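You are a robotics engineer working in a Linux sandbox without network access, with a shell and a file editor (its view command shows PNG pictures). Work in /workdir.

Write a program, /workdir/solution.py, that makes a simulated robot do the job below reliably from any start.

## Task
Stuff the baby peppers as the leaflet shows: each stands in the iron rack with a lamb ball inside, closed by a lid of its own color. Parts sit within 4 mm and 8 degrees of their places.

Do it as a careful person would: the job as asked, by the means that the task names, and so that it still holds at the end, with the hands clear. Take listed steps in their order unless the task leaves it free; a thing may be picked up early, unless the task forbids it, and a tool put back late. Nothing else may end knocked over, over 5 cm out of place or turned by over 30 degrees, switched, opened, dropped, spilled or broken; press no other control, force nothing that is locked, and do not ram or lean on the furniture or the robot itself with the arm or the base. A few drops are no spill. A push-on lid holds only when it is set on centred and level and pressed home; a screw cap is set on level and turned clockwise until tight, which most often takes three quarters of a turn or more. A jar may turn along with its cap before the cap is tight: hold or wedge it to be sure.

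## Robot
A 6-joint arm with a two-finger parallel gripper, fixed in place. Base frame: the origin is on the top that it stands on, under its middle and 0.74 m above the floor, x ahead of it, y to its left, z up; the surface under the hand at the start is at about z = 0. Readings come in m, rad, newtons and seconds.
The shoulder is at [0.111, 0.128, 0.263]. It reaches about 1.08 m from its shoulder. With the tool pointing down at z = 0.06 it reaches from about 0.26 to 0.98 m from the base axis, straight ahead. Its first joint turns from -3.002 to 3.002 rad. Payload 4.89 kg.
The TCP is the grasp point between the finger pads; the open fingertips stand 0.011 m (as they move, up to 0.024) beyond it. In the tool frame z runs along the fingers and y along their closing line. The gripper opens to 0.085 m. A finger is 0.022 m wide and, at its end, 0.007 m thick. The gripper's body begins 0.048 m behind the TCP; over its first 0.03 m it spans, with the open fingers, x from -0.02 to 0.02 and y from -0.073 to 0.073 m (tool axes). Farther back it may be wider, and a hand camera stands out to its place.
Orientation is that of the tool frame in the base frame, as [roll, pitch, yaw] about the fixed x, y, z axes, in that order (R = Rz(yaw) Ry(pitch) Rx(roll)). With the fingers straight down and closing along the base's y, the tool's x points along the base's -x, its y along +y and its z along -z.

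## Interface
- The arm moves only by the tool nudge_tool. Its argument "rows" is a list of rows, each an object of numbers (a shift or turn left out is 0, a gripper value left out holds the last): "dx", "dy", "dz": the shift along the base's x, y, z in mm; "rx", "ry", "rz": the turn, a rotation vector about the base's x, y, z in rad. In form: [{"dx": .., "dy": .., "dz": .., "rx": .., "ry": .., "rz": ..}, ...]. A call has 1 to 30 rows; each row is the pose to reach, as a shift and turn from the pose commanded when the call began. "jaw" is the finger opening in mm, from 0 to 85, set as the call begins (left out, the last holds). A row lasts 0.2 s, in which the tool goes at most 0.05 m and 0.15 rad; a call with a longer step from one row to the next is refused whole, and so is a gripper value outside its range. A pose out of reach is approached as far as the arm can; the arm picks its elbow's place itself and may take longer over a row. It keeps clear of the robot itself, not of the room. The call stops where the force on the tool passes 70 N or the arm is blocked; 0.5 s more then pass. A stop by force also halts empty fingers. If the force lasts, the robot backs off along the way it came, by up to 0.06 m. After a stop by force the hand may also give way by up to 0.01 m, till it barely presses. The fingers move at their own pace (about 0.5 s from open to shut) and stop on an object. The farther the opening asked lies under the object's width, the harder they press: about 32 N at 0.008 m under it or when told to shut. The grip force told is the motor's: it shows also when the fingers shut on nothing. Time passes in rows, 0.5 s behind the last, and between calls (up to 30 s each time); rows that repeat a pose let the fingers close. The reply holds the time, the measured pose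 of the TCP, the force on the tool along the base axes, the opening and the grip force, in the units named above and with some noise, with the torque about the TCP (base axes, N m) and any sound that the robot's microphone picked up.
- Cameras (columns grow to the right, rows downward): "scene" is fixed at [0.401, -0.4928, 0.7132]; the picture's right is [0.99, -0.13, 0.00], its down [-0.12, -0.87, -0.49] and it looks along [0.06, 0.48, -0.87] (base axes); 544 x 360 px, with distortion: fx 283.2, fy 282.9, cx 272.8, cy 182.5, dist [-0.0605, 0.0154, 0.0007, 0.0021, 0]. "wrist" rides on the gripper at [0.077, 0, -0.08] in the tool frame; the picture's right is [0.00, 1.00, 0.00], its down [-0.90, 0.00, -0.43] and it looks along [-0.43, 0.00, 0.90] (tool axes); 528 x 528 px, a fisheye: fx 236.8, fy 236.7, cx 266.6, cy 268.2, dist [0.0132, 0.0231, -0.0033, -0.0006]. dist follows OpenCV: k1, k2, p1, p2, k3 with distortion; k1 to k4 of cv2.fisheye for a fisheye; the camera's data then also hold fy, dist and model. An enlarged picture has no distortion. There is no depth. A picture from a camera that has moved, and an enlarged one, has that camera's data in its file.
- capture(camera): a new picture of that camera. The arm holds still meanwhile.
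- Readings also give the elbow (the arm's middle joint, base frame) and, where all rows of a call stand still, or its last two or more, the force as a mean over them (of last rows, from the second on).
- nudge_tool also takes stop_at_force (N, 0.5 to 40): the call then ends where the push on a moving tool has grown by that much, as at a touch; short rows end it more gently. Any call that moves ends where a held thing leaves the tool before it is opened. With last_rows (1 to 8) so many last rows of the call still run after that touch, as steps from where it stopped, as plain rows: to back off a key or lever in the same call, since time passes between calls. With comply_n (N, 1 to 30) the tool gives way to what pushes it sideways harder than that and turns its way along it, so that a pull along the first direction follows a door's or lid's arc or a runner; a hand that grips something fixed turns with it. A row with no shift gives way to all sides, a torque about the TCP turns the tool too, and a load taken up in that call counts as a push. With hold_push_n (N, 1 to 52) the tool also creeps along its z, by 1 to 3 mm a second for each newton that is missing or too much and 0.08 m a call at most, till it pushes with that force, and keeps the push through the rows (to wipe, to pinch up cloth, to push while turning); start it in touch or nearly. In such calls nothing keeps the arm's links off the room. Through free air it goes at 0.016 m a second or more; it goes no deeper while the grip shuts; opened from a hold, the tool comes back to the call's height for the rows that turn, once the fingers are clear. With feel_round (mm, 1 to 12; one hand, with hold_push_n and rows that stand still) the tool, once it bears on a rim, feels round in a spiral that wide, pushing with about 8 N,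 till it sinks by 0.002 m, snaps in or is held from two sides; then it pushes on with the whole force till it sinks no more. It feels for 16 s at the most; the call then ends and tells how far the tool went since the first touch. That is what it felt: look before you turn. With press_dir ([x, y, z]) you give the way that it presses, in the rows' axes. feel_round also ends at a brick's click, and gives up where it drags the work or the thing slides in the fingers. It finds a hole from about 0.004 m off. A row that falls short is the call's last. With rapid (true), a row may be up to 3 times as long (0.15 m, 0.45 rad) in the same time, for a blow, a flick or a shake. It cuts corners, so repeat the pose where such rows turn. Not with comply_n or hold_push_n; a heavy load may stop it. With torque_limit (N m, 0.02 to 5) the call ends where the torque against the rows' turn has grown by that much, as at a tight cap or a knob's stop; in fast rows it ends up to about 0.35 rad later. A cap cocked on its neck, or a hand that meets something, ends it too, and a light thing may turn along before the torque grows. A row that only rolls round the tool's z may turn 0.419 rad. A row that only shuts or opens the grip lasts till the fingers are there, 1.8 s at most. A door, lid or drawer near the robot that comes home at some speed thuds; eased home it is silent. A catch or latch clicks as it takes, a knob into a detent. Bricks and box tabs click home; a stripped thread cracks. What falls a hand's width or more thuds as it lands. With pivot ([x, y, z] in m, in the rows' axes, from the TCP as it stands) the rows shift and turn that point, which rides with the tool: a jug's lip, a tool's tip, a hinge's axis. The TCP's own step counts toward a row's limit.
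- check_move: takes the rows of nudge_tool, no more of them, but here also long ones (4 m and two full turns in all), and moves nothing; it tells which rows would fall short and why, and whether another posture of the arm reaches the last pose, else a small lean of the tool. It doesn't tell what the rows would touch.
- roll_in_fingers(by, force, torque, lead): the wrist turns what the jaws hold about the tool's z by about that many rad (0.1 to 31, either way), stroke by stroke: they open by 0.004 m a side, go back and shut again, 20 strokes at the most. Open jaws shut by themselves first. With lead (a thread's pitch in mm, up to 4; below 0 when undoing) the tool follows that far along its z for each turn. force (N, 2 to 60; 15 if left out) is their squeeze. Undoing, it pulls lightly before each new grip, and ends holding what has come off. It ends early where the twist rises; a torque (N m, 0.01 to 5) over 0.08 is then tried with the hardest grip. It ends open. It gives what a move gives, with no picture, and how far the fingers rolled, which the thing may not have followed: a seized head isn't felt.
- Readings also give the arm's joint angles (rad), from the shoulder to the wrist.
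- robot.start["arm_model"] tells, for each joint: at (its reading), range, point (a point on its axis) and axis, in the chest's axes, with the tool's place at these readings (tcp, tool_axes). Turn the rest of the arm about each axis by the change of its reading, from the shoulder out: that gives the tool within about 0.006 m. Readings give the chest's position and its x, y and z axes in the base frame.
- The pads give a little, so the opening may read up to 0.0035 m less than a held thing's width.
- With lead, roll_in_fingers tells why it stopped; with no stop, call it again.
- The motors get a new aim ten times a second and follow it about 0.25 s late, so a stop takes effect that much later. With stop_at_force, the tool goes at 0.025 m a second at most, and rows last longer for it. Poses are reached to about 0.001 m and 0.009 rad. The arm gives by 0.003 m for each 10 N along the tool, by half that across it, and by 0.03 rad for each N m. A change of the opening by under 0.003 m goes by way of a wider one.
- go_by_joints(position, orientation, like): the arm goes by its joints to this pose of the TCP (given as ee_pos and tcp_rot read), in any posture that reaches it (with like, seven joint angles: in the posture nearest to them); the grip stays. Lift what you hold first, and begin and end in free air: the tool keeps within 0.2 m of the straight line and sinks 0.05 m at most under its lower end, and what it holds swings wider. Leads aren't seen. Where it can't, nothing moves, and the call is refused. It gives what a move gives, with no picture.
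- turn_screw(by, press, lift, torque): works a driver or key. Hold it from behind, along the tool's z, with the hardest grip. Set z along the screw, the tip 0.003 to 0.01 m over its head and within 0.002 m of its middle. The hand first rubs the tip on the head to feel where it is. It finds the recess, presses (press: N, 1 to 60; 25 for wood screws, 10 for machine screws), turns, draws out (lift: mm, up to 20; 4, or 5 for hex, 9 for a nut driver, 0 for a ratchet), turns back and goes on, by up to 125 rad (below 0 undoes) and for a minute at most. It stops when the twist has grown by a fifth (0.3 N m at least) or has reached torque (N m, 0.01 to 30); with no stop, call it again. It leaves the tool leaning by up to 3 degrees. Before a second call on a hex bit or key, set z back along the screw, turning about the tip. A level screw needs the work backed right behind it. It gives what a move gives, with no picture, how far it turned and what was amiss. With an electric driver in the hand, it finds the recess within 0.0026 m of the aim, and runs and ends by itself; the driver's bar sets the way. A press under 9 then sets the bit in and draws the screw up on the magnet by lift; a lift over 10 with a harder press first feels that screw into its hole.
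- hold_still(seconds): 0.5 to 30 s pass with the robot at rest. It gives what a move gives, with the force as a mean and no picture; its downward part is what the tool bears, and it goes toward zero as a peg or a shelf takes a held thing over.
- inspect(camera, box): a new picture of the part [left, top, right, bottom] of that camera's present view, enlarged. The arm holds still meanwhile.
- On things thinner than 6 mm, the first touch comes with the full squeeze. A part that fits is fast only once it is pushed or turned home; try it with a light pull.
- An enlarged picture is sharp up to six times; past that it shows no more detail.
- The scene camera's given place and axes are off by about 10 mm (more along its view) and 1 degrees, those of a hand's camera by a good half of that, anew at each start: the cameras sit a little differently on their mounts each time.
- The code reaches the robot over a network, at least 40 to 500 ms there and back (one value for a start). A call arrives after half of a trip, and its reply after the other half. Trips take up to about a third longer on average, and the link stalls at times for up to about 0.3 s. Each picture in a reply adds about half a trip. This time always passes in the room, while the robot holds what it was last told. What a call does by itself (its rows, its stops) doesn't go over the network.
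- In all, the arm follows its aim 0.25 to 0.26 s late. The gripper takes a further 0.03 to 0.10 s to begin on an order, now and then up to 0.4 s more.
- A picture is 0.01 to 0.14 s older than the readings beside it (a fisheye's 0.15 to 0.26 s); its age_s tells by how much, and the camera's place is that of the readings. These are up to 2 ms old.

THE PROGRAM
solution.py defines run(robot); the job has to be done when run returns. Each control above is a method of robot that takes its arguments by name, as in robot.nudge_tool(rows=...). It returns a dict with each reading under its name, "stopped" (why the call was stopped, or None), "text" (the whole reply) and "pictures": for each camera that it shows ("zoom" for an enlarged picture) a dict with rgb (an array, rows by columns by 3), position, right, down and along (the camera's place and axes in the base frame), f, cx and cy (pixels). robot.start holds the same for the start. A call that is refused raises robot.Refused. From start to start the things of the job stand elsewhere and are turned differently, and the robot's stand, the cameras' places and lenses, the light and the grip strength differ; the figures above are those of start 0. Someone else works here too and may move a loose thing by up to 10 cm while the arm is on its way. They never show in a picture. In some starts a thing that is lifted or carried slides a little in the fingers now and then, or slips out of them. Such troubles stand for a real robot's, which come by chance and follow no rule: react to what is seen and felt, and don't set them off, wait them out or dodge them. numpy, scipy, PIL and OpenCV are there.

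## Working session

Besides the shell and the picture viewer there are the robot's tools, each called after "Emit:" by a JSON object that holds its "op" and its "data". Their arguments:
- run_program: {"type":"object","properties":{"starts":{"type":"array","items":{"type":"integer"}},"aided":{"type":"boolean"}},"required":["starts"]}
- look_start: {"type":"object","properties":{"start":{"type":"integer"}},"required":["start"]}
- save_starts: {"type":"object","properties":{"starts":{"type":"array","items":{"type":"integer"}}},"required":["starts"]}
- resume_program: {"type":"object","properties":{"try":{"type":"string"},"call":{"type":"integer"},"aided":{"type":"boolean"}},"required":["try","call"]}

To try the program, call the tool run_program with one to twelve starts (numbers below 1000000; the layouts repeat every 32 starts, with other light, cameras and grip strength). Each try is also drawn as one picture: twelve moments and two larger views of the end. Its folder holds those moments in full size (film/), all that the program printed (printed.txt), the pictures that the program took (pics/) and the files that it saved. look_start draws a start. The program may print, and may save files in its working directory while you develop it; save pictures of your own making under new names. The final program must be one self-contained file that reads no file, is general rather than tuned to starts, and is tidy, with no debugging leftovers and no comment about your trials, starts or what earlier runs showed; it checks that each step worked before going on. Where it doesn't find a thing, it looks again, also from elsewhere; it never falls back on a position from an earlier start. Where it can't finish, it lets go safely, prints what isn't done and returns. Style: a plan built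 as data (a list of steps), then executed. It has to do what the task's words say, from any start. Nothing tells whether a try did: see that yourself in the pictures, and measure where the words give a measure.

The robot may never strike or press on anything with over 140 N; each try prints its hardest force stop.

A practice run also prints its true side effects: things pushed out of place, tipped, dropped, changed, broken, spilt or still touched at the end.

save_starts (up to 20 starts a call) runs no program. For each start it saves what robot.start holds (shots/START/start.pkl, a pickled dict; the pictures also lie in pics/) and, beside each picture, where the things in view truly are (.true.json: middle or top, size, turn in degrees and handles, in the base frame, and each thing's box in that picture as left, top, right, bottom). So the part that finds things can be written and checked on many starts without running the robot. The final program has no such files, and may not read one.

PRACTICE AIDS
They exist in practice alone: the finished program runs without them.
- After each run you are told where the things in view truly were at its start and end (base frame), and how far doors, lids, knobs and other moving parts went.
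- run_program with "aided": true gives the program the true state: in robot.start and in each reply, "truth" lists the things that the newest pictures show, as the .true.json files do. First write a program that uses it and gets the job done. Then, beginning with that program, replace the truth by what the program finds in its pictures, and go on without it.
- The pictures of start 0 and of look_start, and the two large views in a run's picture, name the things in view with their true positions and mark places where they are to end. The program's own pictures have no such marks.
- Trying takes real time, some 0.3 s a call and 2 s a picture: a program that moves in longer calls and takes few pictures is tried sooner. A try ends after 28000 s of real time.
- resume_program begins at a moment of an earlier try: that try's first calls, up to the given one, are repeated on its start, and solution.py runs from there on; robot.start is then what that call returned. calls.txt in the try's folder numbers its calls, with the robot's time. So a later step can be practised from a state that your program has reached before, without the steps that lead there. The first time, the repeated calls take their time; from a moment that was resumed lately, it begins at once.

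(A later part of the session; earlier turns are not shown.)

```bash
cd /workdir && cat src/g_job.py
```

```text
# ---------------------------------------------------------------- the plan

@dataclass(frozen=True)
class Grip:
    spot: float      # height of the gripped spot above the part's origin
    rise: float      # how much higher a hand that leans flat grips, to keep its lower corner clear
    inset: float     # how far behind the fingertips the spot lies
    width: float     # the opening that shows a good grip
    opening: float   # the opening on the way to the part
    squeeze: float   # the opening asked for to grip it
    release: float   # the opening to let it go
    lean: float      # how far the hand may lean against the part's axis and still set it in place


GRIPS = {
    "pepper": [Grip(0.043, 0.007, 0.009, 0.049, 0.072, 0.038, 0.062, 0.9)],
    "ball": [Grip(0.000, 0.008, 0.008, 0.033, 0.048, 0.024, 0.042, 0.9)],
    "lid": [Grip(0.0295, 0.009, 0.010, 0.010, 0.034, 0.000, 0.030, 0.9),
            Grip(0.009, 0.000, 0.008, 0.048, 0.068, 0.036, 0.066, -1.0)],
}

# Heights of a part's origin: while it is aimed, when it is let go, and in the end.
HEIGHTS = {"pepper": (0.045, RACK_FLOOR, RACK_FLOOR), "ball": (0.088, 0.069, 0.028), "lid": (0.072, 0.052, 0.052)}
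LAYERS = ("pepper", "ball", "lid")

# Where the camera goes, seen from a spot: away from the robot, to the left, up; then its yaw and lean.
OVERVIEWS = [(-0.2, 0.08, 0.36, 0.0, -0.26), (-0.1, -0.12, 0.36, -1.2, -0.26),
             (0.08, -0.05, 0.36, 0.0, -0.26), (0.0, 0.08, 0.36, 1.2, -0.26)]
CALIBRATION_VIEWS = [(0.0, -0.03, 0.21, 1.6, -0.17), (0.0, 0.0, 0.21, 0.5, -0.44),
                     (-0.044, 0.024, 0.21, -0.5, 0.0), (0.0, 0.0, 0.21, -1.6, -0.35)]
SEARCH_VIEWS = [(-0.03, 0.08, 0.3, -0.9, -0.2), (-0.1, 0.0, 0.3, 0.0, -0.1), (-0.03, -0.08, 0.3, 0.9, -0.2)]
CLOSE_VIEWS = [(0.02, -0.1, 0.22, 1.8, 0.0), (-0.1, 0.0, 0.22, 0.0, 0.0), (0.02, 0.1, 0.22, -1.8, 0.0)]
LOOK_BACK, SWEEP = 0.07, 0.06
GOOD_FIT, LAMB_TINT = 0.5, (0.1, 1.1)
ATTEMPTS, ROUNDS = 10, 3


@dataclass(frozen=True)
class Step:
    """Puts one part in, or on top of, one of the rack's holes."""
    kind: str
    hole: int

    @property
    def colour(self):
        return "lamb" if self.kind == "ball" else HOLE_COLOURS[self.hole]

    @property
    def needs(self):
        return [Step(kind, self.hole) for kind in LAYERS[:LAYERS.index(self.kind)]]

    def takes(self, part):
        return (part.kind, part.colour) == (self.kind, self.colour)

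    def __str__(self):
        return f"{self.colour} {self.kind} at hole {self.hole + 1}"


def make_plan(rack, parts):
    """The leaflet's steps; in each, the holes far from the parts come first, so that nothing passes over the filled."""
    plan = []
    for kind in LAYERS:
        pile = np.mean([rack.pos] + [part.middle for part in parts if part.kind == kind], 0)
        plan += [Step(kind, int(hole)) for hole in np.argsort(-flat_distance(rack.place(HOLES), pile))]
    return plan


def grasps(part, grip):
    """Poses of the hand that grip the part across its axis, and how far each leans against that axis."""
    yaw, lean, higher = combinations(np.radians(np.arange(0, 360, 10)), np.radians(np.arange(-135, 136, 5)),
                                     (0, 0.0035, 0.007) if part.kind == "ball" and part.middle[2] > 0.04 else (0,))
    rot = tool_rotation(yaw, lean)
    spot = np.outer(grip.spot + grip.rise * np.abs(np.sin(lean)) + higher, UP)
    poses = part.pose @ Pose(spot + (grip.inset - tip_reach(grip.width)) * rot[..., 2], rot)
    from_above = poses.tilt > np.radians(122)
    return poses[from_above], np.abs(lean[from_above])


def resemblance(poses, other):
    """From 0 to 1: how nearly these poses of the hand put the fingers where another pose does."""
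    turned = 2 - np.abs(poses.rot[..., 1] @ other.rot[:, 1]) - poses.rot[..., 2] @ other.rot[:, 2]
    return np.exp(-turned / 0.1 - np.sum((poses.pos - other.pos) ** 2, -1) / 0.015 ** 2)


# ---------------------------------------------------------------- the job

class Cook:
    """Keeps track of where everything is, and carries out the steps."""

    def __init__(self, robot):
        self.arm = Arm(robot)
        self.rack = self.room = None
        self.held = self.grip = None      # the part in the hand, in the tool's frame, and how it is gripped
        self.loose, self.lost = [], []    # parts whose poses are known, and where missing ones were last
        self.placed = {}                  # the part of each finished step
        self.failed = []                  # poses of the hand that got hold of nothing

    def others(self, part=None):
        return [other for other in [*self.loose, *self.placed.values()] if other is not part]

    def planner(self, gap, without=None):
        return Planner(gap, self.room, self.rack, self.others(without), self.held)

    def clearance(self, spots, without=None):
        """How far these spots of the table lie from everything on it."""
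        distances = [self.room.read(self.room.low, spots), self.room.read(self.room.tall, spots) - 0.05,
                     (np.abs(self.rack.local(spots)[:, :2]) - RACK_HALF).max(1)]
        return np.min(distances + [flat_distance(spots, other.middle) - 0.03 for other in self.others(without)], 0)

    def travel(self, goal, gap=None):
        self.arm.go(self.planner(gap or self.arm.gap).route(self.arm.tool, goal), gap)

    def visit(self, centre, viewpoint):
        """Takes the camera to a viewpoint, or as near to it as is clear and in reach."""
        changes = combinations(*[np.linspace(-0.12, 0.12, 7)] * 2, (0, 0.04), (0, -0.4, 0.4), (0, -0.2, 0.2, 0.4))
        away, left, height, yaw, lean = changes + np.array(viewpoint)[:, None]
        angle = bearing(centre - SHOULDER)
        rot = tool_rotation(angle + yaw, lean)
        camera = centre * [1, 1, 0] + np.stack([away, left, height], -1) @ about(UP, angle).T
        poses = Pose(camera - rot @ self.arm.mount.pos, rot)
        gap = None if self.held else 0.08
        costs = self.planner(gap or self.arm.gap).costs(poses) + [30, 30, 30, 0.3, 0.6] @ changes ** 2
        self.travel(poses[costs.argmin()], gap)

    def pictures(self, centre, viewpoints, radius=None):
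        views = []
        for viewpoint in viewpoints:
            self.visit(centre, viewpoint)
            views.append(self.arm.look_closely(centre, radius) if radius else self.arm.look())
        return views

    # ---- finding things

    def find_rack(self):
        """The rack's rough pose. The scene camera tells where to look first."""
        arm = self.arm
        hint = search_rack(View(arm.robot.capture(camera="scene")["pictures"]["scene"]))[0].pos
        for aside in (0.0, -0.5, 0.5, -1.0, 1.0):
            for angle in (bearing(arm.tool.pos - SHOULDER), bearing(hint - SHOULDER) + aside):
                self.travel(Pose(SHOULDER + 0.4 * heading(angle) + 0.1 * UP, tool_rotation(angle)))
            rack, score = search_rack(arm.look())
            if score > 0.55:
                return rack
        raise Trouble("the rack was not found")

    def measure_rack(self):
        """Finds the rack and calibrates the camera on it. Gives the pictures of the whole table that it took."""
        for _ in range(3):
            rough = self.find_rack()
            views = self.pictures(rough.pos, OVERVIEWS)
            mount_error, rack, misfit = calibrate(self.pictures(rough.place(RACK_TOP * UP), CALIBRATION_VIEWS, 0.115))
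            if misfit < 0.0004 and flat_distance(rack.pos, rough.pos) < 0.035:
                self.arm.mount_error, self.rack = mount_error, rack
                return views
        raise Trouble("the pictures of the rack do not agree")

    def survey(self):
        """Finds the rack, the loose parts and what stands in the way."""
        arm, views = self.arm, self.measure_rack()
        arm.wood = wood_colour(arm.view(views[2].lens, views[2].gap), self.rack)
        views = [arm.view(view.lens, view.gap) for view in views]
        self.loose = find_parts(views, self.rack, Room(views, self.rack))
        self.room = Room(views, self.rack, self.loose)

    def follow_rack(self):
        """Finds the rack again, in case it was moved; what stands in it has gone along."""
        filled = [step.hole for step in self.placed if step.kind == "pepper"]
        views = self.pictures(self.rack.pos, SEARCH_VIEWS)
        rack, score = max((search_rack(view, filled) for view in views), key=lambda found: found[1])
        if score > 0.5 and flat_distance(rack.place(HOLES), self.rack.place(HOLES)).max() > 0.01:
            rack = facing_like(rack, self.rack)
            for part in self.placed.values():
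                part.pose = rack @ self.rack.inverse() @ part.pose
            self.rack = rack

    def lose(self, part):
        self.loose = [other for other in self.loose if other is not part]
        self.lost.append(part)

    def search(self, lost):
        """Looks for a part: in the rack below where it was last, round that place, then all over the table."""
        for hole in np.flatnonzero(flat_distance(self.rack.place(HOLES), lost.middle) < 0.05):
            step = Step(lost.kind, int(hole))
            if step.takes(lost) and self.is_due(step) and self.look_at_seat(step):
                return
        towards_robot = self.rack.pos - 0.25 * heading(bearing(self.rack.pos - SHOULDER))
        for centre, viewpoints, half in ((lost.middle, SEARCH_VIEWS, 0.2), (self.rack.pos, OVERVIEWS, 0.55),
                                         (towards_robot, SEARCH_VIEWS, 0.45)):
            guesses = find_strays(lost, self.pictures(centre, viewpoints), centre, half, self.room, self.others())[:3]
            if half < 0.3:
                guesses.append(lost.at(Pose(lost.pose.pos * [1, 1, 0] + min(lost.pose.pos[2], 0.05) * UP)))
            for guess in guesses:
                part = find_pose(guess, self.pictures(guess.middle, CLOSE_VIEWS, 0.06), self.others())
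                if part.score > GOOD_FIT and all(np.linalg.norm(part.middle - other.middle) > 0.015
                                                 for other in self.others()):
                    self.loose.append(part)
                    return
        raise NotFound(f"the {lost} was not found")

    # ---- picking up

    def best_grasp(self, part):
        """The cost, the grip and the hand's pose of the best way to take a part."""
        options = []
        for grip in GRIPS[part.kind]:
            poses, leans = grasps(part, grip)
            planner = self.planner(grip.opening, without=part)
            costs = sum(planner.costs(poses.backed_off(back)) for back in (0, LOOK_BACK / 2, LOOK_BACK))
            costs += awkwardness(poses) + 0.6 * (1 - np.cos(leans)) + (leans > grip.lean) * (3 + 3 * (grip.lean < 0))
            costs += sum(2 * resemblance(poses, failed) for failed in self.failed)
            options.append((costs.min(), grip, poses[costs.argmin()]))
        return min(options, key=lambda option: option[0])

    def choose(self, step):
        """The part to take next: one that is up on the rack, else one that is easy to take and near the hole."""
        def cost(part):
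            distance = flat_distance(part.middle, self.rack.place(HOLES[step.hole]))
            return self.best_grasp(part)[0] + 2 * distance - 100 * (distance < 0.11 and part.middle[2] > 0.03)
        return min((part for part in self.loose if step.takes(part)), key=cost)

    def look_again(self, part):
        """Measures the pose of a loose part from where the hand is; gives how far it is from where it was."""
        found = find_again(part, self.arm.look_closely(part.middle, 0.05), self.others(part))
        if found.score < GOOD_FIT:
            self.lose(part)
            raise Trouble("it is not where it was")
        shift, part.pose = found.pose.pos - part.pose.pos, found.pose
        return shift

    def sweep_clear(self, part):
        """Straddles a part that lies too near to something to be gripped, and sweeps it into the open."""
        arm, gap = self.arm, GRIPS[part.kind][-1].opening
        yaw, lean, side = combinations(np.radians(np.arange(0, 360, 15)), (-0.4, 0, 0.4), (-1, 1))
        rot = tool_rotation(yaw, lean)
        poses = Pose(part.middle * [1, 1, 0] + (RACK_TOP + 0.006) * UP - tip_reach(gap) * rot[..., 2], rot)
        sweeps, costs = SWEEP * side[:, None] * rot[..., 1], awkwardness(poses)
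        for share in np.linspace(0, 1, 4):
            costs += self.planner(gap, without=part).costs(poses.shifted(share * sweeps))
            costs -= 100 * np.minimum(self.clearance(part.middle + share * sweeps, without=part), 0.05)
        start, sweep = poses[costs.argmin()], sweeps[costs.argmin()]
        self.travel(start.shifted(0.03 * UP), gap)
        arm.feel(start.shifted(-0.02 * UP), 0.003)
        arm.rise(0.003)
        arm.feel(arm.tool.shifted(sweep))
        arm.rise(0.05)
        part.pose = part.pose.shifted(sweep)

    def pick_up(self, part):
        arm = self.arm
        for _ in range(3):
            _, grip, grasp = self.best_grasp(part)
            self.travel(grasp.backed_off(LOOK_BACK), grip.opening)
            shift = self.look_again(part)
            if np.linalg.norm(shift) < 0.008:
                break
        grasp = grasp.shifted(shift)
        arm.settle(grasp.backed_off(LOOK_BACK))
        if arm.feel(grasp) or np.linalg.norm(arm.tool.pos - grasp.pos) < 0.004:
            arm.set_jaws(grip.squeeze)
        if abs(arm.gap - grip.width) > 0.005:
            arm.set_jaws(grip.opening)
            arm.go(straight(arm.tool, grasp.backed_off(LOOK_BACK)))
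            self.failed.append(grasp)
            if np.linalg.norm(self.look_again(part)) < 0.008 and part.bottom < 0.012:
                self.sweep_clear(part)
            self.lose(part)
            raise Trouble("the fingers did not get hold of it")
        self.loose.remove(part)
        pose = arm.tool.inverse() @ part.pose
        self.held, self.grip = part.at(pose.shifted([0, -pose.place(grip.spot * UP)[1], 0])), grip

    # ---- putting down

    def in_hand(self):
        return self.held.at(self.arm.tool @ self.held.pose)

    def seat(self, step, height):
        """The pose of a step's part at this height over its place."""
        pepper = self.placed.get(Step("pepper", step.hole))
        middle = pepper.middle if pepper else self.rack.place(HOLES[step.hole])
        return Pose(middle * [1, 1, 0] + height * UP, self.rack.rot)

    def aim(self, step, height, near=None):
        """The hand's pose that holds the part so, its lobes square to the rack: the clearest, or the nearest."""
        spins = np.arange(0, 2 * np.pi, np.pi / 36 if step.kind == "ball" else QUARTER)
        poses = self.seat(step, height).spun(spins) @ self.held.pose.inverse()
        if near:
            return poses[np.sum(poses.rot * near.rot, (1, 2)).argmax()]
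        return poses[np.argmin(self.planner(self.grip.release).costs(poses) + awkwardness(poses))]

    def misses_place(self, step, view):
        """Whether the hole or the pepper is seen not to be below the held part; if it is, its place is refined."""
        pepper, held = self.placed.get(Step("pepper", step.hole)), self.in_hand()
        mouth = self.seat(step, RACK_FLOOR if pepper else RACK_TOP - PEPPER_HEIGHT).place(RIM_EDGES[1])
        if np.mean(view.shows(mouth) & ~appear_on(mouth, [held], view.camera.pos, 0.002)) < 0.25:
            return False
        if pepper:
            found = best_fit(pepper, [view], freedom(pepper, (0.003, 0.003, 0), 0, 0.3), [held, *self.others(pepper)])
            pepper.pose = found.pose if found.score > GOOD_FIT else pepper.pose
            return found.score <= 0.4
        rack, share = refine_rack(view, self.rack, [step.hole])
        self.rack = self.rack.shifted((rack.place(HOLES) - self.rack.place(HOLES))[step.hole] * (share > 0.4))
        return share <= 0.4

    def look_from_above(self, step):
        """Measures how the held part sits in the fingers, and checks its place below."""
        guess, pepper = self.in_hand(), self.placed.get(Step("pepper", step.hole))
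        view = self.arm.look_closely(guess.middle - 0.01 * UP, 0.05)
        free = freedom(guess, (0.002, 0.0005, 0.002), 0.05, 0.3, self.arm.tool.rot)
        found = (best_fit if step.kind == "pepper" else fit)(
            guess, [view], free, [other for other in self.others() if other.kind == "pepper"])
        if found.score > GOOD_FIT:
            self.held = found.at(view.tool.inverse() @ found.pose)
        elif step.kind != "ball":
            self.set_aside()
            raise Trouble("it has turned in the fingers")
        if self.misses_place(step, view):
            self.follow_rack()
            raise Trouble("its place is not where it was")
        if pepper and not self.is_square(pepper, 8):
            self.placed = {done: part for done, part in self.placed.items() if done.hole != step.hole}
            self.loose.append(pepper)
            self.set_aside()
            raise Trouble("its pepper has turned, and has to be set again first")

    def put_down(self, step):
        arm, (hover_height, release_height, seat_height) = self.arm, HEIGHTS[step.kind]
        hover = self.aim(step, hover_height)
        self.travel(hover)
        for _ in range(3):
            self.look_from_above(step)
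            before, hover = hover, self.aim(step, hover_height, hover)
            arm.settle(hover)
            if np.linalg.norm(hover.pos - before.pos) < 0.003:
                break
        goal = self.aim(step, release_height, hover)
        if arm.feel(goal.shifted(0.004 * UP), 0.004):
            arm.feel(goal.shifted(-0.003 * UP * (step.kind != "ball")), 0.0015)
        if arm.tool.pos[2] - goal.pos[2] > 0.012 and self.still_holds():
            arm.go(straight(arm.tool, hover))
            self.set_aside()
            raise Trouble("it does not go in")
        part = self.in_hand().at(self.seat(step, seat_height))
        self.let_go()
        if not self.look_at_seat(step):
            self.lose(part)
        if step not in self.placed:
            raise Trouble("it does not sit right")

    def still_holds(self):
        return abs(self.arm.gap - self.grip.width) < 0.006

    def let_go(self):
        self.arm.set_jaws(self.grip.release)
        self.held = None
        self.arm.rise(0.05)

    def set_aside(self):
        """Sets the held part down on a clear piece of the table, as upright as the hand can hold it."""
        arm, spots = self.arm, ground_grid(self.rack.pos, 0.4, 0.02, 0).reshape(-1, 3)
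        spot = spots[np.argmax(self.clearance(spots) - 0.3 * np.abs(flat_distance(spots, SHOULDER) - 0.55))]
        rot = tool_rotation(*combinations(np.radians(np.arange(0, 360, 15)), np.radians(np.arange(-55, 46, 5))))
        lowest = (rot @ np.vstack(self.held.pieces).T)[:, 2].min(1)
        poses = Pose(spot - rot @ self.held.middle * [1, 1, 0] - np.outer(lowest, UP), rot)
        costs = Planner(self.grip.release, self.room, self.rack, self.others()).costs(poses) + awkwardness(poses)
        goal = poses[np.argmin(costs + 3 * (poses @ self.held.pose).tilt)]
        self.travel(goal.shifted(0.025 * UP))
        arm.feel(goal.shifted(-0.002 * UP), 0.003)
        self.lose(self.in_hand())
        self.let_go()

    # ---- checking

    def is_square(self, part, degrees):
        """Whether a part stands upright, with its lobes square to the rack."""
        return np.degrees(max(part.pose.tilt, abs(wrap(part.pose.yaw - self.rack.yaw, QUARTER)))) < degrees

    def look_at_seat(self, step):
        """Whether a step's part is in its place. If it sits right the step is done; if not, it counts as loose."""
        seat = self.seat(step, HEIGHTS[step.kind][2])
        part = Part(step.kind, step.colour, seat)
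        yaw = wrap(yaw_and_lean(self.arm.tool)[0] - bearing(seat.pos - SHOULDER))
        views = self.pictures(part.middle, [(*-0.06 * heading(yaw)[:2], 0.23, yaw, 0.0)], 0.05)
        self.placed.pop(step, None)
        if step.kind == "ball":
            there = sits = LAMB_TINT[0] < tint_inside(views[0], self.placed[Step("pepper", step.hole)]) < LAMB_TINT[1]
        else:
            part = best_fit(part, views, freedom(part, (0.004, 0.004, 0.002), 0.05, 0.3), self.others(), 0.005)
            there = part.score > GOOD_FIT
            sits = np.linalg.norm(part.pose.pos - seat.pos) < 0.003 and self.is_square(part, 6)
        if there and sits:
            self.placed[step] = part
        elif there:
            self.loose.append(part)
        return there

    def review(self):
        """Looks once more at the topmost part in each hole."""
        needed = {need for step in self.placed for need in step.needs}
        for step, part in list(self.placed.items()):
            if step not in needed and not self.look_at_seat(step):
                self.lose(part)

    def is_due(self, step):
        return step not in self.placed and all(need in self.placed for need in step.needs)

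    # ---- carrying out a step

    def advance(self, step):
        """Goes on with a step from where it stands."""
        if not self.held:
            if not any(step.takes(part) for part in self.loose + self.lost):
                self.lose(Part(step.kind, step.colour, self.seat(step, 0.0)))
            while self.lost:
                self.search(self.lost.pop())
            if step in self.placed or not any(step.takes(part) for part in self.loose):
                return
            self.pick_up(self.choose(step))
        if np.pi - self.held.pose.tilt > self.grip.lean + 0.1:
            self.set_aside()
        else:
            self.put_down(step)

    def carry_out(self, step):
        """Tries a step until it is done, or there is no more hope for it."""
        attempts = ATTEMPTS
        while attempts > 0 and self.is_due(step):
            attempts -= 1
            try:
                self.advance(step)
            except (Trouble, self.arm.robot.Refused) as trouble:
                print(f"{step}: {trouble}")
                attempts -= 2 * isinstance(trouble, NotFound)
                if self.held and not self.still_holds():
                    self.lose(self.in_hand())
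                    self.held = None
        if self.held:
            self.set_aside()

    def withdraw(self):
        """Sets down whatever is still in the hand, and takes the hand clear."""
        arm = self.arm
        if self.held:
            arm.feel(arm.tool.shifted(-arm.tool.pos[2] * UP))
            arm.set_jaws(self.grip.release)
        arm.follow(straight(arm.tool, arm.tool.shifted(max(0.2 - arm.tool.pos[2], 0) * UP)))


def run(robot):
    cook, plan = Cook(robot), []
    try:
        cook.survey()
        plan = make_plan(cook.rack, cook.loose)
        for _ in range(ROUNDS):
            for step in plan:
                cook.carry_out(step)
            cook.review()
            if all(step in cook.placed for step in plan):
                break
    except (Trouble, robot.Refused) as trouble:
        print(f"Cannot go on: {trouble}")
    cook.withdraw()
    undone = [str(step) for step in plan if step not in cook.placed] if plan else ["the whole job"]
    print("Not done: " + ", ".join(undone) if undone else "All six peppers are stuffed and closed.")
```

View /workdir/v/a.png

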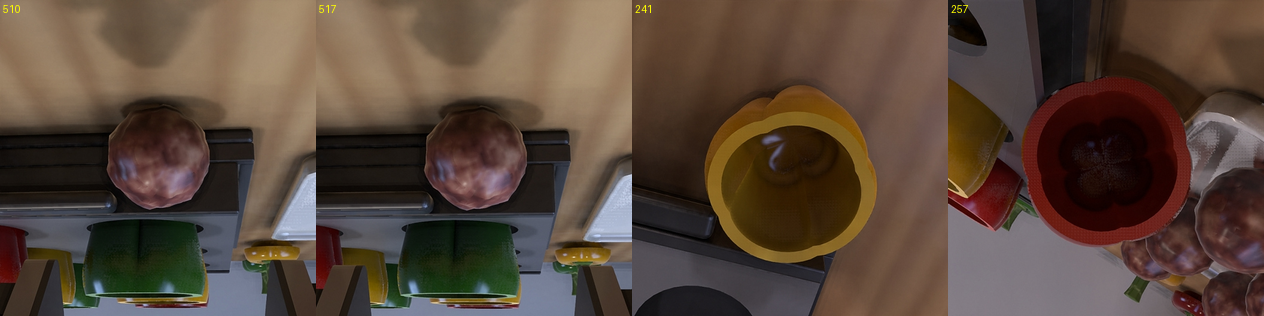

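```bash
cd /workdir && cat src/a_head.py src/b_view.py src/e_room.py
```

```text
"""Lamb stuffed peppers: six peppers go into the iron rack, then a ball into each, then a lid on each.

Everything is found with the hand's camera, whose mount is first calibrated on the rack's holes.
Lengths are in metres and angles in radians, in the robot's base frame unless said otherwise.
"""
import copy
import itertools
from dataclasses import dataclass, field

import cv2
import numpy as np
from scipy.optimize import least_squares
from scipy.spatial.transform import Rotation

# The leaflet's view from above, back row first. It reads the same after half a turn.
LEAFLET = (("green", "yellow", "red"),
           ("red", "yellow", "green"))

HOLE_PITCH, HOLE_RADIUS = 0.078, 0.025
RACK_TOP, RACK_FLOOR, RACK_HALF = 0.030, 0.006, (0.135, 0.084)
HOLES = np.array([[(column - 1) * HOLE_PITCH, (0.5 - row) * HOLE_PITCH, RACK_TOP]
                  for row in range(2) for column in range(3)])
HOLE_COLOURS = [colour for row in LEAFLET for colour in row]
PEPPER_HEIGHT, PLUG_DEPTH = 0.052, 0.006

UP = np.array([0.0, 0.0, 1.0])
QUARTER = np.pi / 2


class Trouble(Exception):
    """A step did not work out."""


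class NotFound(Trouble):
    """A part was looked for all over the table, in vain."""


# ---------------------------------------------------------------- geometry

def unit(vectors):
    return vectors / (np.linalg.norm(vectors, axis=-1, keepdims=True) + 1e-12)


def heading(angle):
    return np.stack([np.cos(angle), np.sin(angle), np.zeros_like(angle)], -1)


def bearing(vector):
    return np.arctan2(vector[..., 1], vector[..., 0])


def wrap(angle, period=2 * np.pi):
    return (angle + period / 2) % period - period / 2


def turn(rotation_vector):
    return Rotation.from_rotvec(rotation_vector).as_matrix()


def flat_distance(a, b):
    return np.linalg.norm(np.subtract(a, b)[..., :2], axis=-1)


def about(axis, angle):
    return turn(np.multiply.outer(angle, axis))


def combinations(*ranges):
    """Every combination of these values, as one array for each range."""
    return np.array(list(itertools.product(*ranges)), float).T


@dataclass
class Pose:
    """A place and a rotation, or a whole batch of them."""
    pos: np.ndarray
    rot: np.ndarray = field(default_factory=lambda: np.eye(3))

    def place(self, points):
        return points @ self.rot.T + self.pos

    def local(self, points):
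        return (points - self.pos) @ self.rot

    def __matmul__(self, other):
        return Pose(self.pos + (self.rot @ other.pos[..., None])[..., 0], self.rot @ other.rot)

    def __getitem__(self, index):
        return Pose(self.pos[index], self.rot[index])

    def inverse(self):
        return Pose(-self.pos @ self.rot, self.rot.T)

    def shifted(self, shift):
        return Pose(self.pos + shift, self.rot)

    def spun(self, angle):
        return self @ Pose(np.zeros(np.shape(angle) + (3,)), about(UP, angle))

    def backed_off(self, distance):
        return self.shifted(-distance * self.rot[..., 2])

    @property
    def yaw(self):
        return bearing(self.rot[..., 0])

    @property
    def tilt(self):
        return np.arccos(np.clip(self.rot[..., 2, 2], -1, 1))


def tool_rotation(yaw, lean=0.0):
    """Fingers down, the camera looking towards yaw; a positive lean points the fingers that way too."""
    return about(UP, yaw) @ about([0, 1, 0], np.pi - lean)


def tip_reach(gap):
    """How far the fingertips stand beyond the TCP at this opening."""
    link = 0.057
    return 0.024 - link + np.sqrt(link ** 2 - (gap / 2 - 0.005) ** 2)


# ---------------------------------------------------------------- pictures

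def camera_pose(picture):
    axes = np.array([picture[name] for name in ("right", "down", "along")], float).T
    return Pose(np.array(picture["position"], float), Rotation.from_matrix(axes).as_matrix())


def to_pixels(points, lens):
    """Pixels of points given in the camera's axes."""
    x, y, z = np.moveaxis(points, -1, 0)
    if lens.get("model") == "fisheye":
        radius = np.hypot(x, y) + 1e-12
        angle = np.arctan2(radius, z)
        bent = angle * (1 + sum(k * np.minimum(angle, 1.6) ** (2 * n + 2) for n, k in enumerate(lens["dist"])))
        x, y = x * bent / radius, y * bent / radius
    else:
        x, y = x / np.maximum(z, 1e-3), y / np.maximum(z, 1e-3)
        if "dist" in lens:
            square = np.minimum(x * x + y * y, 3.0)
            scale = 1 + lens["dist"][0] * square + lens["dist"][1] * square ** 2
            x, y = x * scale, y * scale
    return np.stack([lens["f"] * x + lens["cx"], lens.get("fy", lens["f"]) * y + lens["cy"]], -1) - 0.5


def ramp(value, low, high):
    return np.clip((value - low) / (high - low), 0, 1)


class View:
    """One picture, with the poses of the camera and of the hand when it was taken."""

    def __init__(self, picture, mount_error=None, tool=None, gap=0.085, wood=(0.0, 0.4)):
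        self.lens, self.tool, self.gap, self.wood = picture, tool, gap, wood
        self.given = camera_pose(picture)
        self.camera = self.given @ mount_error if mount_error else self.given
        self.rgb = cv2.GaussianBlur(picture["rgb"].astype(np.float32), (0, 0), 0.6)

    def pixels(self, points):
        return to_pixels(self.camera.local(points), self.lens)

    def without(self, parts):
        """The same view with no colour at all where these parts appear."""
        view = copy.copy(self)
        view.rgb = self.rgb.copy()
        for piece in (piece for part in parts for piece in part.pieces):
            if self.shows(piece).any():
                grown = piece + 0.003 * unit(piece - piece.mean(0))
                cv2.fillConvexPoly(view.rgb, cv2.convexHull(self.pixels(grown).round().astype(np.int32)), [np.nan] * 3)
        return view

    def blur(self, part):
        """How wide an edge of that part appears, in metres."""
        return 2.5 * np.linalg.norm(part.middle - self.camera.pos) / self.lens["f"]

    def colours(self, points, lift=8):
        """Red, green and blue where these points appear, lifted a little to calm the noise in the dark."""
        pixels = self.pixels(points).astype(np.float32)
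        grid = pixels.reshape(-1, pixels.shape[-2], 2)
        colours = cv2.remap(self.rgb, grid, None, cv2.INTER_LINEAR, borderMode=cv2.BORDER_REPLICATE)
        return colours.reshape(points.shape) + lift

    def chroma(self, points, lift=8):
        """Tint (green to magenta) and warmth (blue to red) against the wood; greys have no tint either."""
        red, green, blue = np.moveaxis(np.log(self.colours(points, lift)), -1, 0)
        warmth = red - blue - self.wood[1]
        return red + blue - 2 * green - self.wood[0] + 0.2 * warmth, warmth

    def likeness(self, points, colour):
        """From 0 to 1: how much these points appear in that colour."""
        tint, warmth = self.chroma(points)
        if colour == "lamb":
            return ramp(tint, 0.08, 0.26) * ramp(tint + 0.3 * warmth, 1.1, 0.8)
        if colour == "red":
            return ramp(tint, 0.2, 0.6)
        yellowness = ramp(warmth + 0.75 * tint, -0.1, 0.1)
        return ramp(tint, -0.08, -0.36) * (yellowness if colour == "yellow" else 1 - yellowness)

    def wooden(self, points):
        tint, warmth = self.chroma(points)
        return (np.abs(tint) < 0.14) & (np.abs(warmth) < 0.27) & (self.colours(points).mean(-1) > 40)

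    def contrast(self, lines, offsets):
        """The relative change of red, green and blue per metre along lines of points."""
        colours = self.colours(lines)
        return np.linalg.norm(np.gradient(colours, offsets, axis=1), axis=-1) / np.linalg.norm(
            colours.mean(1, keepdims=True), axis=-1)

    def shows(self, points, margin=0.002):
        """Which points lie in the picture, and not behind the hand."""
        pixels = self.pixels(points)
        height, width = self.rgb.shape[:2]
        shown = np.all((pixels > 1) & (pixels < [width - 2, height - 2]), -1)
        if self.lens.get("model") == "fisheye":
            shown &= np.linalg.norm(pixels - [width / 2, height / 2], axis=-1) < width * 0.52
        if self.tool is None:
            return shown
        eye, target = self.tool.local(self.camera.pos), self.tool.local(points)
        tip, half = tip_reach(self.gap) + margin, self.gap / 2
        for face in (0.011, 0.0, -0.011):
            share = (eye[0] - face) / np.maximum(eye[0] - target[..., 0], 1e-6)
            y = np.abs(eye[1] + share * (target[..., 1] - eye[1]))
            z = eye[2] + share * (target[..., 2] - eye[2])
            outer = half + 0.012 + margin + np.maximum(tip - 0.02 - z, 0) * 1.5
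            shown &= ~((share < 1) & (((z < tip) & (y > half - margin) & (y < outer)) | (z < -0.035)))
        return shown


def ground_grid(centre, half, step, height):
    """Points of a level square, as an image whose columns run along x and whose rows run along y."""
    ticks = np.arange(-half, half + step / 2, step)
    x, y = np.meshgrid(centre[0] + ticks, centre[1] + ticks)
    return np.dstack([x, y, np.full_like(x, height)])


def strongest_edges(strength, offsets):
    """Offset and strength of the highest peak in each row."""
    rows = np.arange(len(strength))
    best = strength[:, 1:-1].argmax(1) + 1
    before, peak, after = (strength[rows, best + shift] for shift in (-1, 0, 1))
    between = np.clip(0.5 * (after - before) / (2 * peak - before - after + 1e-9), -0.5, 0.5)
    return offsets[best] + between * (offsets[1] - offsets[0]), peak * (peak >= np.maximum(before, after))



# ---------------------------------------------------------------- the room

def disc(radius):
    return cv2.getStructuringElement(cv2.MORPH_ELLIPSE, (2 * radius + 1,) * 2)


class Room:
    """What hides the table top: large areas count as tall (wall, leaflet), small ones as low clutter."""
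    STEP, HALF = 0.005, 0.8

    def __init__(self, views, rack, parts=()):
        grid = ground_grid(rack.pos, self.HALF, self.STEP, 0)
        self.corner = grid[0, 0, :2]
        wood = np.any([view.wooden(grid) & view.shows(grid, 0.004) for view in views], 0).astype(np.uint8)
        _, labels, stats, _ = cv2.connectedComponentsWithStats(cv2.morphologyEx(wood, cv2.MORPH_OPEN, disc(1)))
        table = ((stats[:, cv2.CC_STAT_AREA] > 600)[labels] & (labels > 0)).astype(np.uint8)
        for _ in range(25):
            table = cv2.dilate(table, disc(1)) & wood
        hidden = (table == 0) & np.any(np.abs(rack.local(grid)[..., :2]) > np.add(RACK_HALF, 0.02), -1)
        for part in parts:
            hidden &= flat_distance(grid, part.middle) > 0.033
        hidden = hidden.astype(np.uint8)
        tall = cv2.morphologyEx(hidden, cv2.MORPH_OPEN, disc(16))
        for _ in range(4):
            tall = cv2.dilate(tall, disc(1)) & hidden
        self.tall, self.low = self.distances(tall), self.distances(cv2.morphologyEx(hidden, cv2.MORPH_OPEN, disc(1)))

    def distances(self, mask):
        """How far each cell lies outside the mask; below zero inside."""
        outside, inside = (cv2.distanceTransform(m, cv2.DIST_L2, cv2.DIST_MASK_PRECISE) for m in (1 - mask, mask))
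        return (outside - inside) * self.STEP

    def read(self, distances, points):
        cells = np.clip(np.round((points[..., :2] - self.corner) / self.STEP), 0, len(distances) - 1).astype(int)
        return distances[cells[..., 1], cells[..., 0]]


def apart(part, others):
    return all(np.linalg.norm(part.middle - other.middle) > 0.85 * (RADII[part.kind] + RADII[other.kind])
               for other in others)


def find_parts(views, rack, room):
    """The parts that stand upright on the table: of each sort the best seen, and no more than the job needs."""
    guesses = []
    for colour in ("red", "yellow", "green", "lamb"):
        for spot in colour_spots(views, rack.pos, 0.55, colour, 0.018):
            if room.read(room.tall, spot) > -0.03:
                guesses += [slide_into_place(Part(kind, colour, Pose(spot * [1, 1, kind == "ball"])), views, 0.021)
                            for kind in (["ball"] if colour == "lamb" else ["pepper", "lid"])]
    wanted = [sort for colour in HOLE_COLOURS for sort in (("pepper", colour), ("ball", "lamb"), ("lid", colour))]
    parts = []
    for part in sorted(guesses, key=by_score, reverse=True):
        if part.score > 0.3 and (part.kind, part.colour) in wanted and apart(part, parts):
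            wanted.remove((part.kind, part.colour))
            parts.append(part)
    return parts


def find_strays(lost, views, centre, half, room, others):
    """Rough poses of what might be a lost part, however it lies, the best seen first."""
    views = [view.without(lookalikes(lost, others)) for view in views]
    guesses = []
    for height in (0.02, 0.055):
        spots = [spot for spot in colour_spots(views, centre, half, lost.colour, height)
                 if room.read(room.tall, spot) > -0.03]
        guesses += [tumble_into_place(lost.at(Pose(spot - MIDDLES[lost.kind] * UP)), views, 12, 0.012, 0.016)[0]
                    for spot in spots[:10]]
    strays = []
    for guess in sorted(guesses, key=by_score, reverse=True):
        if guess.score > 0.25 and apart(guess, strays):
            strays.append(guess)
    return strays


def find_pose(guess, views, others):
    """The exact pose of a part near a rough guess, however it lies."""
    masked = [view.without(lookalikes(guess, others)) for view in views]
    guess = tumble_into_place(guess, masked, 6, 0.021, 0.02)[0]
    guesses = sorted(tumble_into_place(guess, masked, 80, 0.009, 0.008), key=lambda part: part.bottom < -0.012)
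    return max((best_fit(part, views, freedom(part, 0.01, 0.4, 0.5), others, 0.004) for part in guesses[:6]),
               key=by_score)


def find_again(part, view, others):
    """The pose of a part that rests as it did, though perhaps a little to the side."""
    slid = slide_into_place(part, [view.without(lookalikes(part, others))], 0.021)
    free = freedom(part, (0.01, 0.01, 0), 0, 0.5)
    return max((best_fit(guess, [view], free, others, 0.008) for guess in (part, slid)), key=by_score)
```

```bash
cd /workdir && cat src/c_rack.py src/d_parts.py
```

```text
# ---------------------------------------------------------------- the rack

def search_rack(view, filled=()):
    """The best match of the rack's hole pattern in a view, and its score from 0 to 1."""
    step = 0.0025
    eye, sight = view.camera.pos, view.camera.rot[:, 2]
    grid = ground_grid(eye + sight * eye[2] / max(-sight[2], 0.5), min(0.5, 1.4 * eye[2]), step, RACK_TOP)
    shown = view.shows(grid)
    grey = cv2.GaussianBlur(np.log(view.colours(grid)).mean(-1), (0, 0), 0.7)
    slope = cv2.Sobel(grey, cv2.CV_32F, 1, 0) + 1j * cv2.Sobel(grey, cv2.CV_32F, 0, 1)
    direction = shown * slope ** 2 / (np.abs(slope) ** 2 + 0.1 ** 2)
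    spokes = ground_grid((0, 0), 12 * step, step, 0)
    ring = np.maximum(1 - np.abs(flat_distance(spokes, 0) - HOLE_RADIUS) / step, 0)
    kernel = ring / ring.sum() * np.exp(2j * bearing(spokes))
    circles = cv2.filter2D(direction.real, -1, kernel.real) + cv2.filter2D(direction.imag, -1, kernel.imag)
    evidence = [circles] * len(HOLES)
    for hole in filled:
        rims = view.likeness(grid + (RACK_FLOOR + PEPPER_HEIGHT - RACK_TOP) * UP, HOLE_COLOURS[hole]) * shown
        evidence[hole] = cv2.filter2D(rims, -1, ring / ring.sum())
    best = (-1.0, None)
    for yaw in np.radians(np.arange(0, 360 if filled else 180, 1.5)):
        shifts = np.round(HOLES @ about(UP, yaw).T / step).astype(int)
        score = sum(np.roll(image, (-dy, -dx), (0, 1)) for image, (dx, dy, _) in zip(evidence, shifts)) / len(HOLES)
        cell = np.unravel_index(score.argmax(), score.shape)
        if score[cell] > best[0]:
            best = (score[cell], Pose(grid[cell] * [1, 1, 0], about(UP, yaw)))
    return best[1], best[0]


def facing_like(rack, earlier):
    """The rack looks the same after half a turn: takes the way round that is nearer to an earlier pose."""
    return Pose(rack.pos, about(UP, earlier.yaw + wrap(rack.yaw - earlier.yaw, np.pi)))


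def hole_edges(view, rack, holes, span):
    """Points on the holes' upper edges, with their holes' numbers. A hole's far wall blurs its edge there."""
    number, angle = (a.ravel() for a in np.meshgrid(holes, np.linspace(0, 2 * np.pi, 60, endpoint=False)))
    outward = heading(angle)
    points = rack.place(HOLES[number]) + HOLE_RADIUS * outward
    offsets = np.linspace(-span, span, 25)
    lines = points[:, None] + offsets[:, None] * outward[:, None]
    offset, strength = strongest_edges(view.contrast(lines, offsets), offsets)
    near_side = np.sum(unit(view.camera.pos - points) * outward, -1) > -0.05
    usable = near_side & view.shows(points, 0.004)
    good = usable & (strength > 25)
    return (points + offset[:, None] * outward)[good], number[good], usable.sum()


def refine_rack(view, rack, holes):
    """Fits the rack to the edges of these holes. Gives its pose and the share of the edges that agree."""
    share = 0.0
    for span in (0.005, 0.002, 0.0015):
        points, number, sought = hole_edges(view, rack, holes, span)
        if len(points) < 12:
            return rack, 0.0

        def moved(change, rack=rack):
            return Pose(rack.pos + [change[0], change[1], 0], about(UP, change[2]) @ rack.rot)

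        def misfit(change):
            radial = flat_distance(points, moved(change).place(HOLES[number])) - HOLE_RADIUS
            return np.append(radial, 0.02 * change[2])

        solution = least_squares(misfit, np.zeros(3), loss="cauchy", f_scale=span / 5, x_scale=(1, 1, 10))
        rack, share = moved(solution.x), np.sum(np.abs(solution.fun[:-1]) < 0.0006) / sought
    return rack, share


def calibrate(views):
    """The error of the camera's mount, the rack's pose and the misfit, from several views of the empty rack."""
    sightings, rack = [], None
    for view in views:
        found, score = search_rack(view)
        if score < 0.35:
            continue
        rack = rack or found
        found = facing_like(found, rack)
        found, _ = refine_rack(view, found, range(len(HOLES)))
        points, number, _ = hole_edges(view, found, range(len(HOLES)), 0.003)
        sightings.append((view, view.camera.local(points), number))
    if len(sightings) < 3:
        return None, None, np.inf

    def unpack(x):
        return Pose(x[:3], turn(x[3:6])), Pose(rack.pos + [x[6], x[7], 0], about(UP, x[8]) @ rack.rot)

    def misfit(x):
        mount_error, pose = unpack(x)
        radial = []
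        for view, rays, number in sightings:
            camera = view.given @ mount_error
            rays = rays @ camera.rot.T
            points = camera.pos + rays * ((RACK_TOP - camera.pos[2]) / rays[:, 2:])
            radial.append(flat_distance(points, pose.place(HOLES[number])) - HOLE_RADIUS)
        return np.concatenate(radial)

    x = np.zeros(9)
    for scale in (0.002, 0.0002):
        x = least_squares(misfit, x, loss="cauchy", f_scale=scale, x_scale="jac").x
    return *unpack(x), np.median(np.abs(misfit(x)))


def wood_colour(view, rack):
    """The table's tint and warmth, from the wood beside the rack."""
    points = rack.place(ground_grid((0, 0), 0.22, 0.005, 0))
    red, green, blue = np.log(view.colours(points)[view.shows(points)]).T
    tint, warmth = red + blue - 2 * green, red - blue
    plain = np.abs(tint - np.median(tint)) < 0.2
    wood = plain & (warmth > np.percentile(warmth[plain], 90) - 0.25)
    return np.median(tint[wood]), np.median(warmth[wood])


# ---------------------------------------------------------------- the parts

def lathe(profile):
    """Points of a turned body, from its (height, radius) pairs in mm."""
    ring = heading(np.linspace(0, 2 * np.pi, 96, endpoint=False))
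    return np.concatenate([ring * radius + height * UP for height, radius in profile]) / 1000


def lobed(points, kind):
    """Gives points of a turned body four lobes. The notches lie on its axes, and are shallowest at the cut."""
    depth = 0.056 + 0.034 * ramp(np.abs(points[:, 2] - CUTS[kind]), 0, 0.008)
    notch = depth * (1 - np.abs(np.sin(2 * bearing(points))) ** 0.75)
    return points * (1 - np.outer(notch, [1, 1, 0]))


# A pepper's and a lid's origin is the middle of its foot, a ball's its centre.
BODIES = {
    "pepper": lathe([(0, 15), (2, 19), (5, 20.4), (10, 21.7), (20, 23.6), (30, 25.4), (38, 26.7), (43, 27.1),
                     (48, 26.5), (52, 25.2)]),
    "lid": lathe([(0, 15), (1.5, 17), (4, 18), (6, 25.15), (9, 25.1), (12, 24.2), (15, 21.6), (17, 15)]),
    "ball": lathe([(16.3 * np.sin(a), 16.3 * np.cos(a)) for a in np.linspace(-1.5, 1.5, 21)]),
}
CUTS = {"pepper": PEPPER_HEIGHT, "lid": PLUG_DEPTH}
RIM_EDGES = [lobed(lathe([(52, radius)]), "pepper") for radius in (21.1, 25.1)]
STEM = lathe([(18, 4.5), (39, 5.7)])
MIDDLES = {"pepper": 0.029, "lid": 0.010, "ball": 0.0}
RADII = {"pepper": 0.027, "lid": 0.0255, "ball": 0.0165}


@dataclass(eq=False)
class Part:
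    kind: str
    colour: str
    pose: Pose
    score: float = 0.0

    def __str__(self):
        return f"{self.colour} {self.kind}"

    def at(self, pose):
        return Part(self.kind, self.colour, pose, self.score)

    @property
    def middle(self):
        return self.pose.place(MIDDLES[self.kind] * UP)

    @property
    def bottom(self):
        return np.vstack(self.pieces)[:, 2].min()

    @property
    def pieces(self):
        """The convex pieces that make it up, as points."""
        return [self.pose.place(piece) for piece in [BODIES[self.kind]] + [STEM] * (self.kind == "lid")]


def by_score(part):
    return part.score


def flatten(points, eye, towards):
    """Points as seen from the eye when it looks towards a place."""
    axis = unit(towards - eye)
    across = unit(np.cross(axis, [0.6, 0.8, 0.01]))
    rays = points - eye
    return np.stack([rays @ across, rays @ np.cross(axis, across)], -1) / np.maximum(rays @ axis, 1e-3)[..., None]


def rim_of(points, eye):
    """The points of a convex body that make its outline, in order."""
    flat = flatten(points, eye, points.mean(0)).astype(np.float32)
    return points[cv2.convexHull(flat, returnPoints=False)[:, 0]]


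def sample_loop(loop, eye, count=90):
    """Evenly spread points of a closed curve, and their outward normals square to the line of sight."""
    loop = np.vstack([loop, loop[:1]])
    length = np.append(0, np.cumsum(np.linalg.norm(np.diff(unit(loop - eye), axis=0), axis=1)))
    spots = np.linspace(0, length[-1], count, endpoint=False)
    points = np.stack([np.interp(spots, length, axis) for axis in loop.T], -1)
    normals = unit(np.cross(np.roll(points, -1, 0) - np.roll(points, 1, 0), points - eye))
    return points, normals * np.sign(np.sum(normals * (points - points.mean(0))))


def covered(points, piece, eye, margin):
    """Which points appear on a convex piece, or just beside it."""
    middle = piece.mean(0)
    hull = cv2.convexHull(flatten(piece, eye, middle).astype(np.float32))[:, 0]
    sides = np.roll(hull, -1, 0) - hull
    outward = unit(np.stack([sides[:, 1], -sides[:, 0]], -1))
    beyond = flatten(points, eye, middle) @ outward.T - np.sum(hull * outward, -1)
    return beyond.max(-1) < margin / np.linalg.norm(middle - eye)


def lookalikes(part, others):
    return [other for other in others if other.colour == part.colour or (part.colour, other.colour) == ("lamb", "red")]


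def appear_on(points, parts, eye, margin):
    on = np.zeros(len(points), bool)
    for piece in (piece for part in parts for piece in part.pieces):
        on |= covered(points, piece, eye, margin)
    return on


def outline(part, view):
    """Points and normals of the outline of the part's body, without those at its stem or behind the hand."""
    eye = view.camera.pos
    body, *stems = part.pieces
    loop = rim_of(body, eye)
    if part.kind in CUTS:
        loop = part.pose.place(lobed(part.pose.local(loop), part.kind))
    points, normals = sample_loop(loop, eye)
    clear = view.shows(points)
    for stem in stems:
        clear &= ~covered(points, stem, eye, 0.0015)
    return points[clear], normals[clear]


def details(part, view):
    """Points and normals of the edges that show from close by: those of a pepper's rim or of a lid's stem."""
    eye = view.camera.pos
    facing = part.pose.rot[:, 2] @ unit(eye - part.pose.place(0.04 * UP))
    if part.kind == "ball" or view.blur(part) > 0.0015 or facing < (0.3 if part.kind == "pepper" else -0.2):
        return np.zeros((2, 0, 3))
    if part.kind == "pepper":
        points, normals = np.hstack([sample_loop(part.pose.place(edge), eye, 64) for edge in RIM_EDGES])
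    else:
        points, normals = sample_loop(rim_of(part.pieces[1], eye), eye, 40)
    clear = view.shows(points, 0.001) & (part.pose.local(points)[:, 2] > 0.022)
    return points[clear], normals[clear]


def colour_edges(part, view, points, normals, span):
    """How far out from each point the part's colour ends, and whether it does."""
    offsets = np.linspace(-span, span, 21)
    lines = points[:, None] + offsets[:, None] * normals[:, None]
    step = max(view.blur(part) / 2, span / 4) * normals[:, None]
    drop = view.likeness(lines - step, part.colour) - view.likeness(lines + step, part.colour)
    tint = view.chroma(lines)[0] * (1 if part.colour in ("red", "lamb") else -1)
    offset, strength = strongest_edges(drop * np.maximum(-np.gradient(tint, axis=1), 0) ** 0.5, offsets)
    return offset, (strength > 0) & (drop.max(1) > 0.3)


def contrast_edges(view, points, normals, span):
    """How far out from each point the sharpest edge of any colour lies, and whether there is one."""
    offsets = np.linspace(-span, span, 21)
    lines = points[:, None] + offsets[:, None] * normals[:, None]
    offset, strength = strongest_edges(view.contrast(lines, offsets), offsets)
    return offset, strength > 100


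def measure(part, view, span, others):
    """Edge points of the part, their normals, how far off each is found in the view, and whether it is."""
    eye, span = view.camera.pos, max(span, view.blur(part), 0.003 * (part.kind == "ball"))
    edges = outline(part, view), details(part, view)
    points, normals = np.hstack(edges)
    if not len(points):
        return points, normals, np.zeros(0), np.zeros(0, bool)
    others = [other for other in others if flat_distance(other.middle, part.middle) < 0.12]
    in_front = [other for other in others if np.linalg.norm(other.middle - eye) < np.linalg.norm(part.middle - eye)]
    by_colour = (np.arange(len(points)) < len(edges[0][0])) & ~appear_on(points, lookalikes(part, others), eye, -0.0005)
    offset, found = np.where(by_colour, colour_edges(part, view, points, normals, span),
                             contrast_edges(view, points, normals, min(span, 0.002)))
    clear = ~appear_on(points, in_front, eye, 0.0015)
    return points[clear], normals[clear], offset[clear], found[clear] > 0


def freedom(part, shift, tilt, spin, axes=np.eye(3)):
    """How far a part may plausibly be shifted along these axes, tilted and spun, as a 6 by 6 matrix."""
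    matrix = np.zeros((6, 6))
    matrix[:3, :3], matrix[3:, 3:] = axes * shift, part.pose.rot * [tilt, tilt, spin] * (part.kind != "ball")
    return matrix


def rim_shows(pepper, view, lid):
    """How much of a pepper's bright rim round its dark mouth shows where the lid would hide it."""
    inner, outer = (pepper.pose.place(RIM_EDGES[0] * [scale, scale, 1]) for scale in (0.9, 1.1))
    edge = view.colours(outer).sum(-1) > 1.3 * view.colours(inner).sum(-1)
    return np.mean(edge & appear_on(inner, [lid], view.camera.pos, -0.001))


def is_possible(part, views, others):
    """No part reaches into the table, and an open pepper is no lid, though it has the same outline."""
    below = [other for other in others if (part.kind, other.kind) == ("lid", "pepper")
             and flat_distance(other.middle, part.middle) < 0.02]
    return part.bottom > -0.008 and all(np.mean([rim_shows(pepper, view, part) for view in views]) < 0.45
                                        for pepper in below)


def fit(part, views, free, others=(), spans=(0.006, 0.004, 0.003, 0.002, 0.0015, 0.0015)):
    """Moves the part until its edges lie on those in the views; its score is the share that then do."""
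    total = np.zeros(6)
    for span in spans:
        edges = [measure(part, view, span, others) for view in views]
        points, normals, offset, found = map(np.concatenate, zip(*edges))
        if found.sum() < 12:
            return Part(part.kind, part.colour, part.pose, 0.0)
        middle = part.middle
        rows = np.hstack([normals, np.cross(points - middle, normals)]) @ free
        tolerance = max(span, 0.003 * (part.kind == "ball")) / 3
        change = np.zeros(6)
        for _ in range(5):
            weight = found / (1 + ((offset - rows @ change) / tolerance) ** 2) ** 2 / (3 * tolerance) ** 2
            change = np.linalg.solve(rows.T * weight @ rows + np.eye(6), rows.T * weight @ offset - total)
        total += change
        shift, rock = np.split(free @ change, 2)
        part = part.at(Pose(middle + shift + turn(rock) @ (part.pose.pos - middle), turn(rock) @ part.pose.rot))
    agreement = found / (1 + ((offset - rows @ change) / (1.5 * tolerance)) ** 2)
    part.score = agreement.mean() * is_possible(part, views, others)
    return part


def snap_into_place(part, views, half):
    """Shifts the part sideways to where its edges meet the most contrast."""
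    shifts = ground_grid((0, 0), half, 0.001, 0).reshape(-1, 1, 3)
    score = np.zeros(len(shifts))
    for view in views:
        points, normals = np.hstack([outline(part, view), details(part, view)])
        if len(points) > 3:
            inside, outside = (view.colours(points + shifts + side * normals) for side in (-0.0007, 0.0007))
            score += ramp(np.linalg.norm((inside - outside) / (inside + outside), axis=-1), 0.02, 0.2).sum(1)
    return part.at(part.pose.shifted(shifts[score.argmax(), 0]))


def best_fit(part, views, free, others, half=0.0):
    """The best of the fits that begin with the lobes turned in different ways, and up to so far to the side."""
    if part.kind == "ball":
        return fit(part, views, free, others)
    guesses = [snap_into_place(part.at(part.pose.spun(spin * QUARTER / 3)), views, half) for spin in (0, 1, -1)]
    return max((fit(guess, views, free, others) for guess in guesses), key=by_score)


def slide_into_place(part, views, half, rise=0.0):
    """Slides the part sideways, and up or down, to where its colour fills its outline best."""
    sideways = np.arange(-half, half + 0.001, 0.003)
    shifts = combinations(sideways, sideways, np.arange(-rise, rise + 0.001, 0.004)).T[:, None]
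    drops = [np.zeros((len(shifts), 0))]
    for view in views:
        points, normals = (a[::2] for a in outline(part, view))
        if len(points) > 3:
            inside, outside = (view.likeness(points + shifts + side * normals, part.colour) for side in (-0.003, 0.003))
            drops.append(inside - outside)
    drops = np.hstack(drops)
    score = np.nansum(drops, 1) / np.maximum(np.isfinite(drops).sum(1), max(drops.shape[1] / 2, 30))
    return Part(part.kind, part.colour, part.pose.shifted(shifts[score.argmax(), 0]), score.max())


def tumble_into_place(part, views, count, half, rise):
    """The part tipped in this many ways and slid into place each time, the best first."""
    number = np.arange(1 if part.kind == "ball" else count)
    rotations = turn(heading(2.4 * number) * np.arccos(1 - 2 * number / count)[:, None])
    guesses = [part.at(Pose(part.middle - MIDDLES[part.kind] * rot[:, 2], rot)) for rot in rotations]
    return sorted((slide_into_place(guess, views, half, rise) for guess in guesses), key=by_score, reverse=True)


def colour_spots(views, centre, half, colour, height):
    """Places at this height that most views show in that colour."""
    grid = ground_grid(centre, half, 0.003, height)
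    likeness = [np.where(view.shows(grid), view.likeness(grid, colour), np.nan) for view in views]
    votes = np.nansum(likeness, 0) / np.maximum(np.isfinite(likeness).sum(0), 1)
    votes = cv2.GaussianBlur(votes.astype(np.float32), (0, 0), 2.7)
    peaks = (votes >= cv2.dilate(votes, np.ones((13, 13)))) & (votes > 0.35)
    return grid[peaks][np.argsort(-votes[peaks])]


def tint_inside(view, pepper):
    """The tint of what shows through a pepper's mouth, where a ball would lie."""
    points = ground_grid(pepper.middle, 0.009, 0.001, pepper.pose.pos[2] + 0.028).reshape(-1, 3)
    seen = view.shows(points) & covered(points, pepper.pose.place(RIM_EDGES[0]), view.camera.pos, -0.002)
    return np.median(view.chroma(points, lift=1)[0][seen]) if seen.sum() > 50 else np.nan
```

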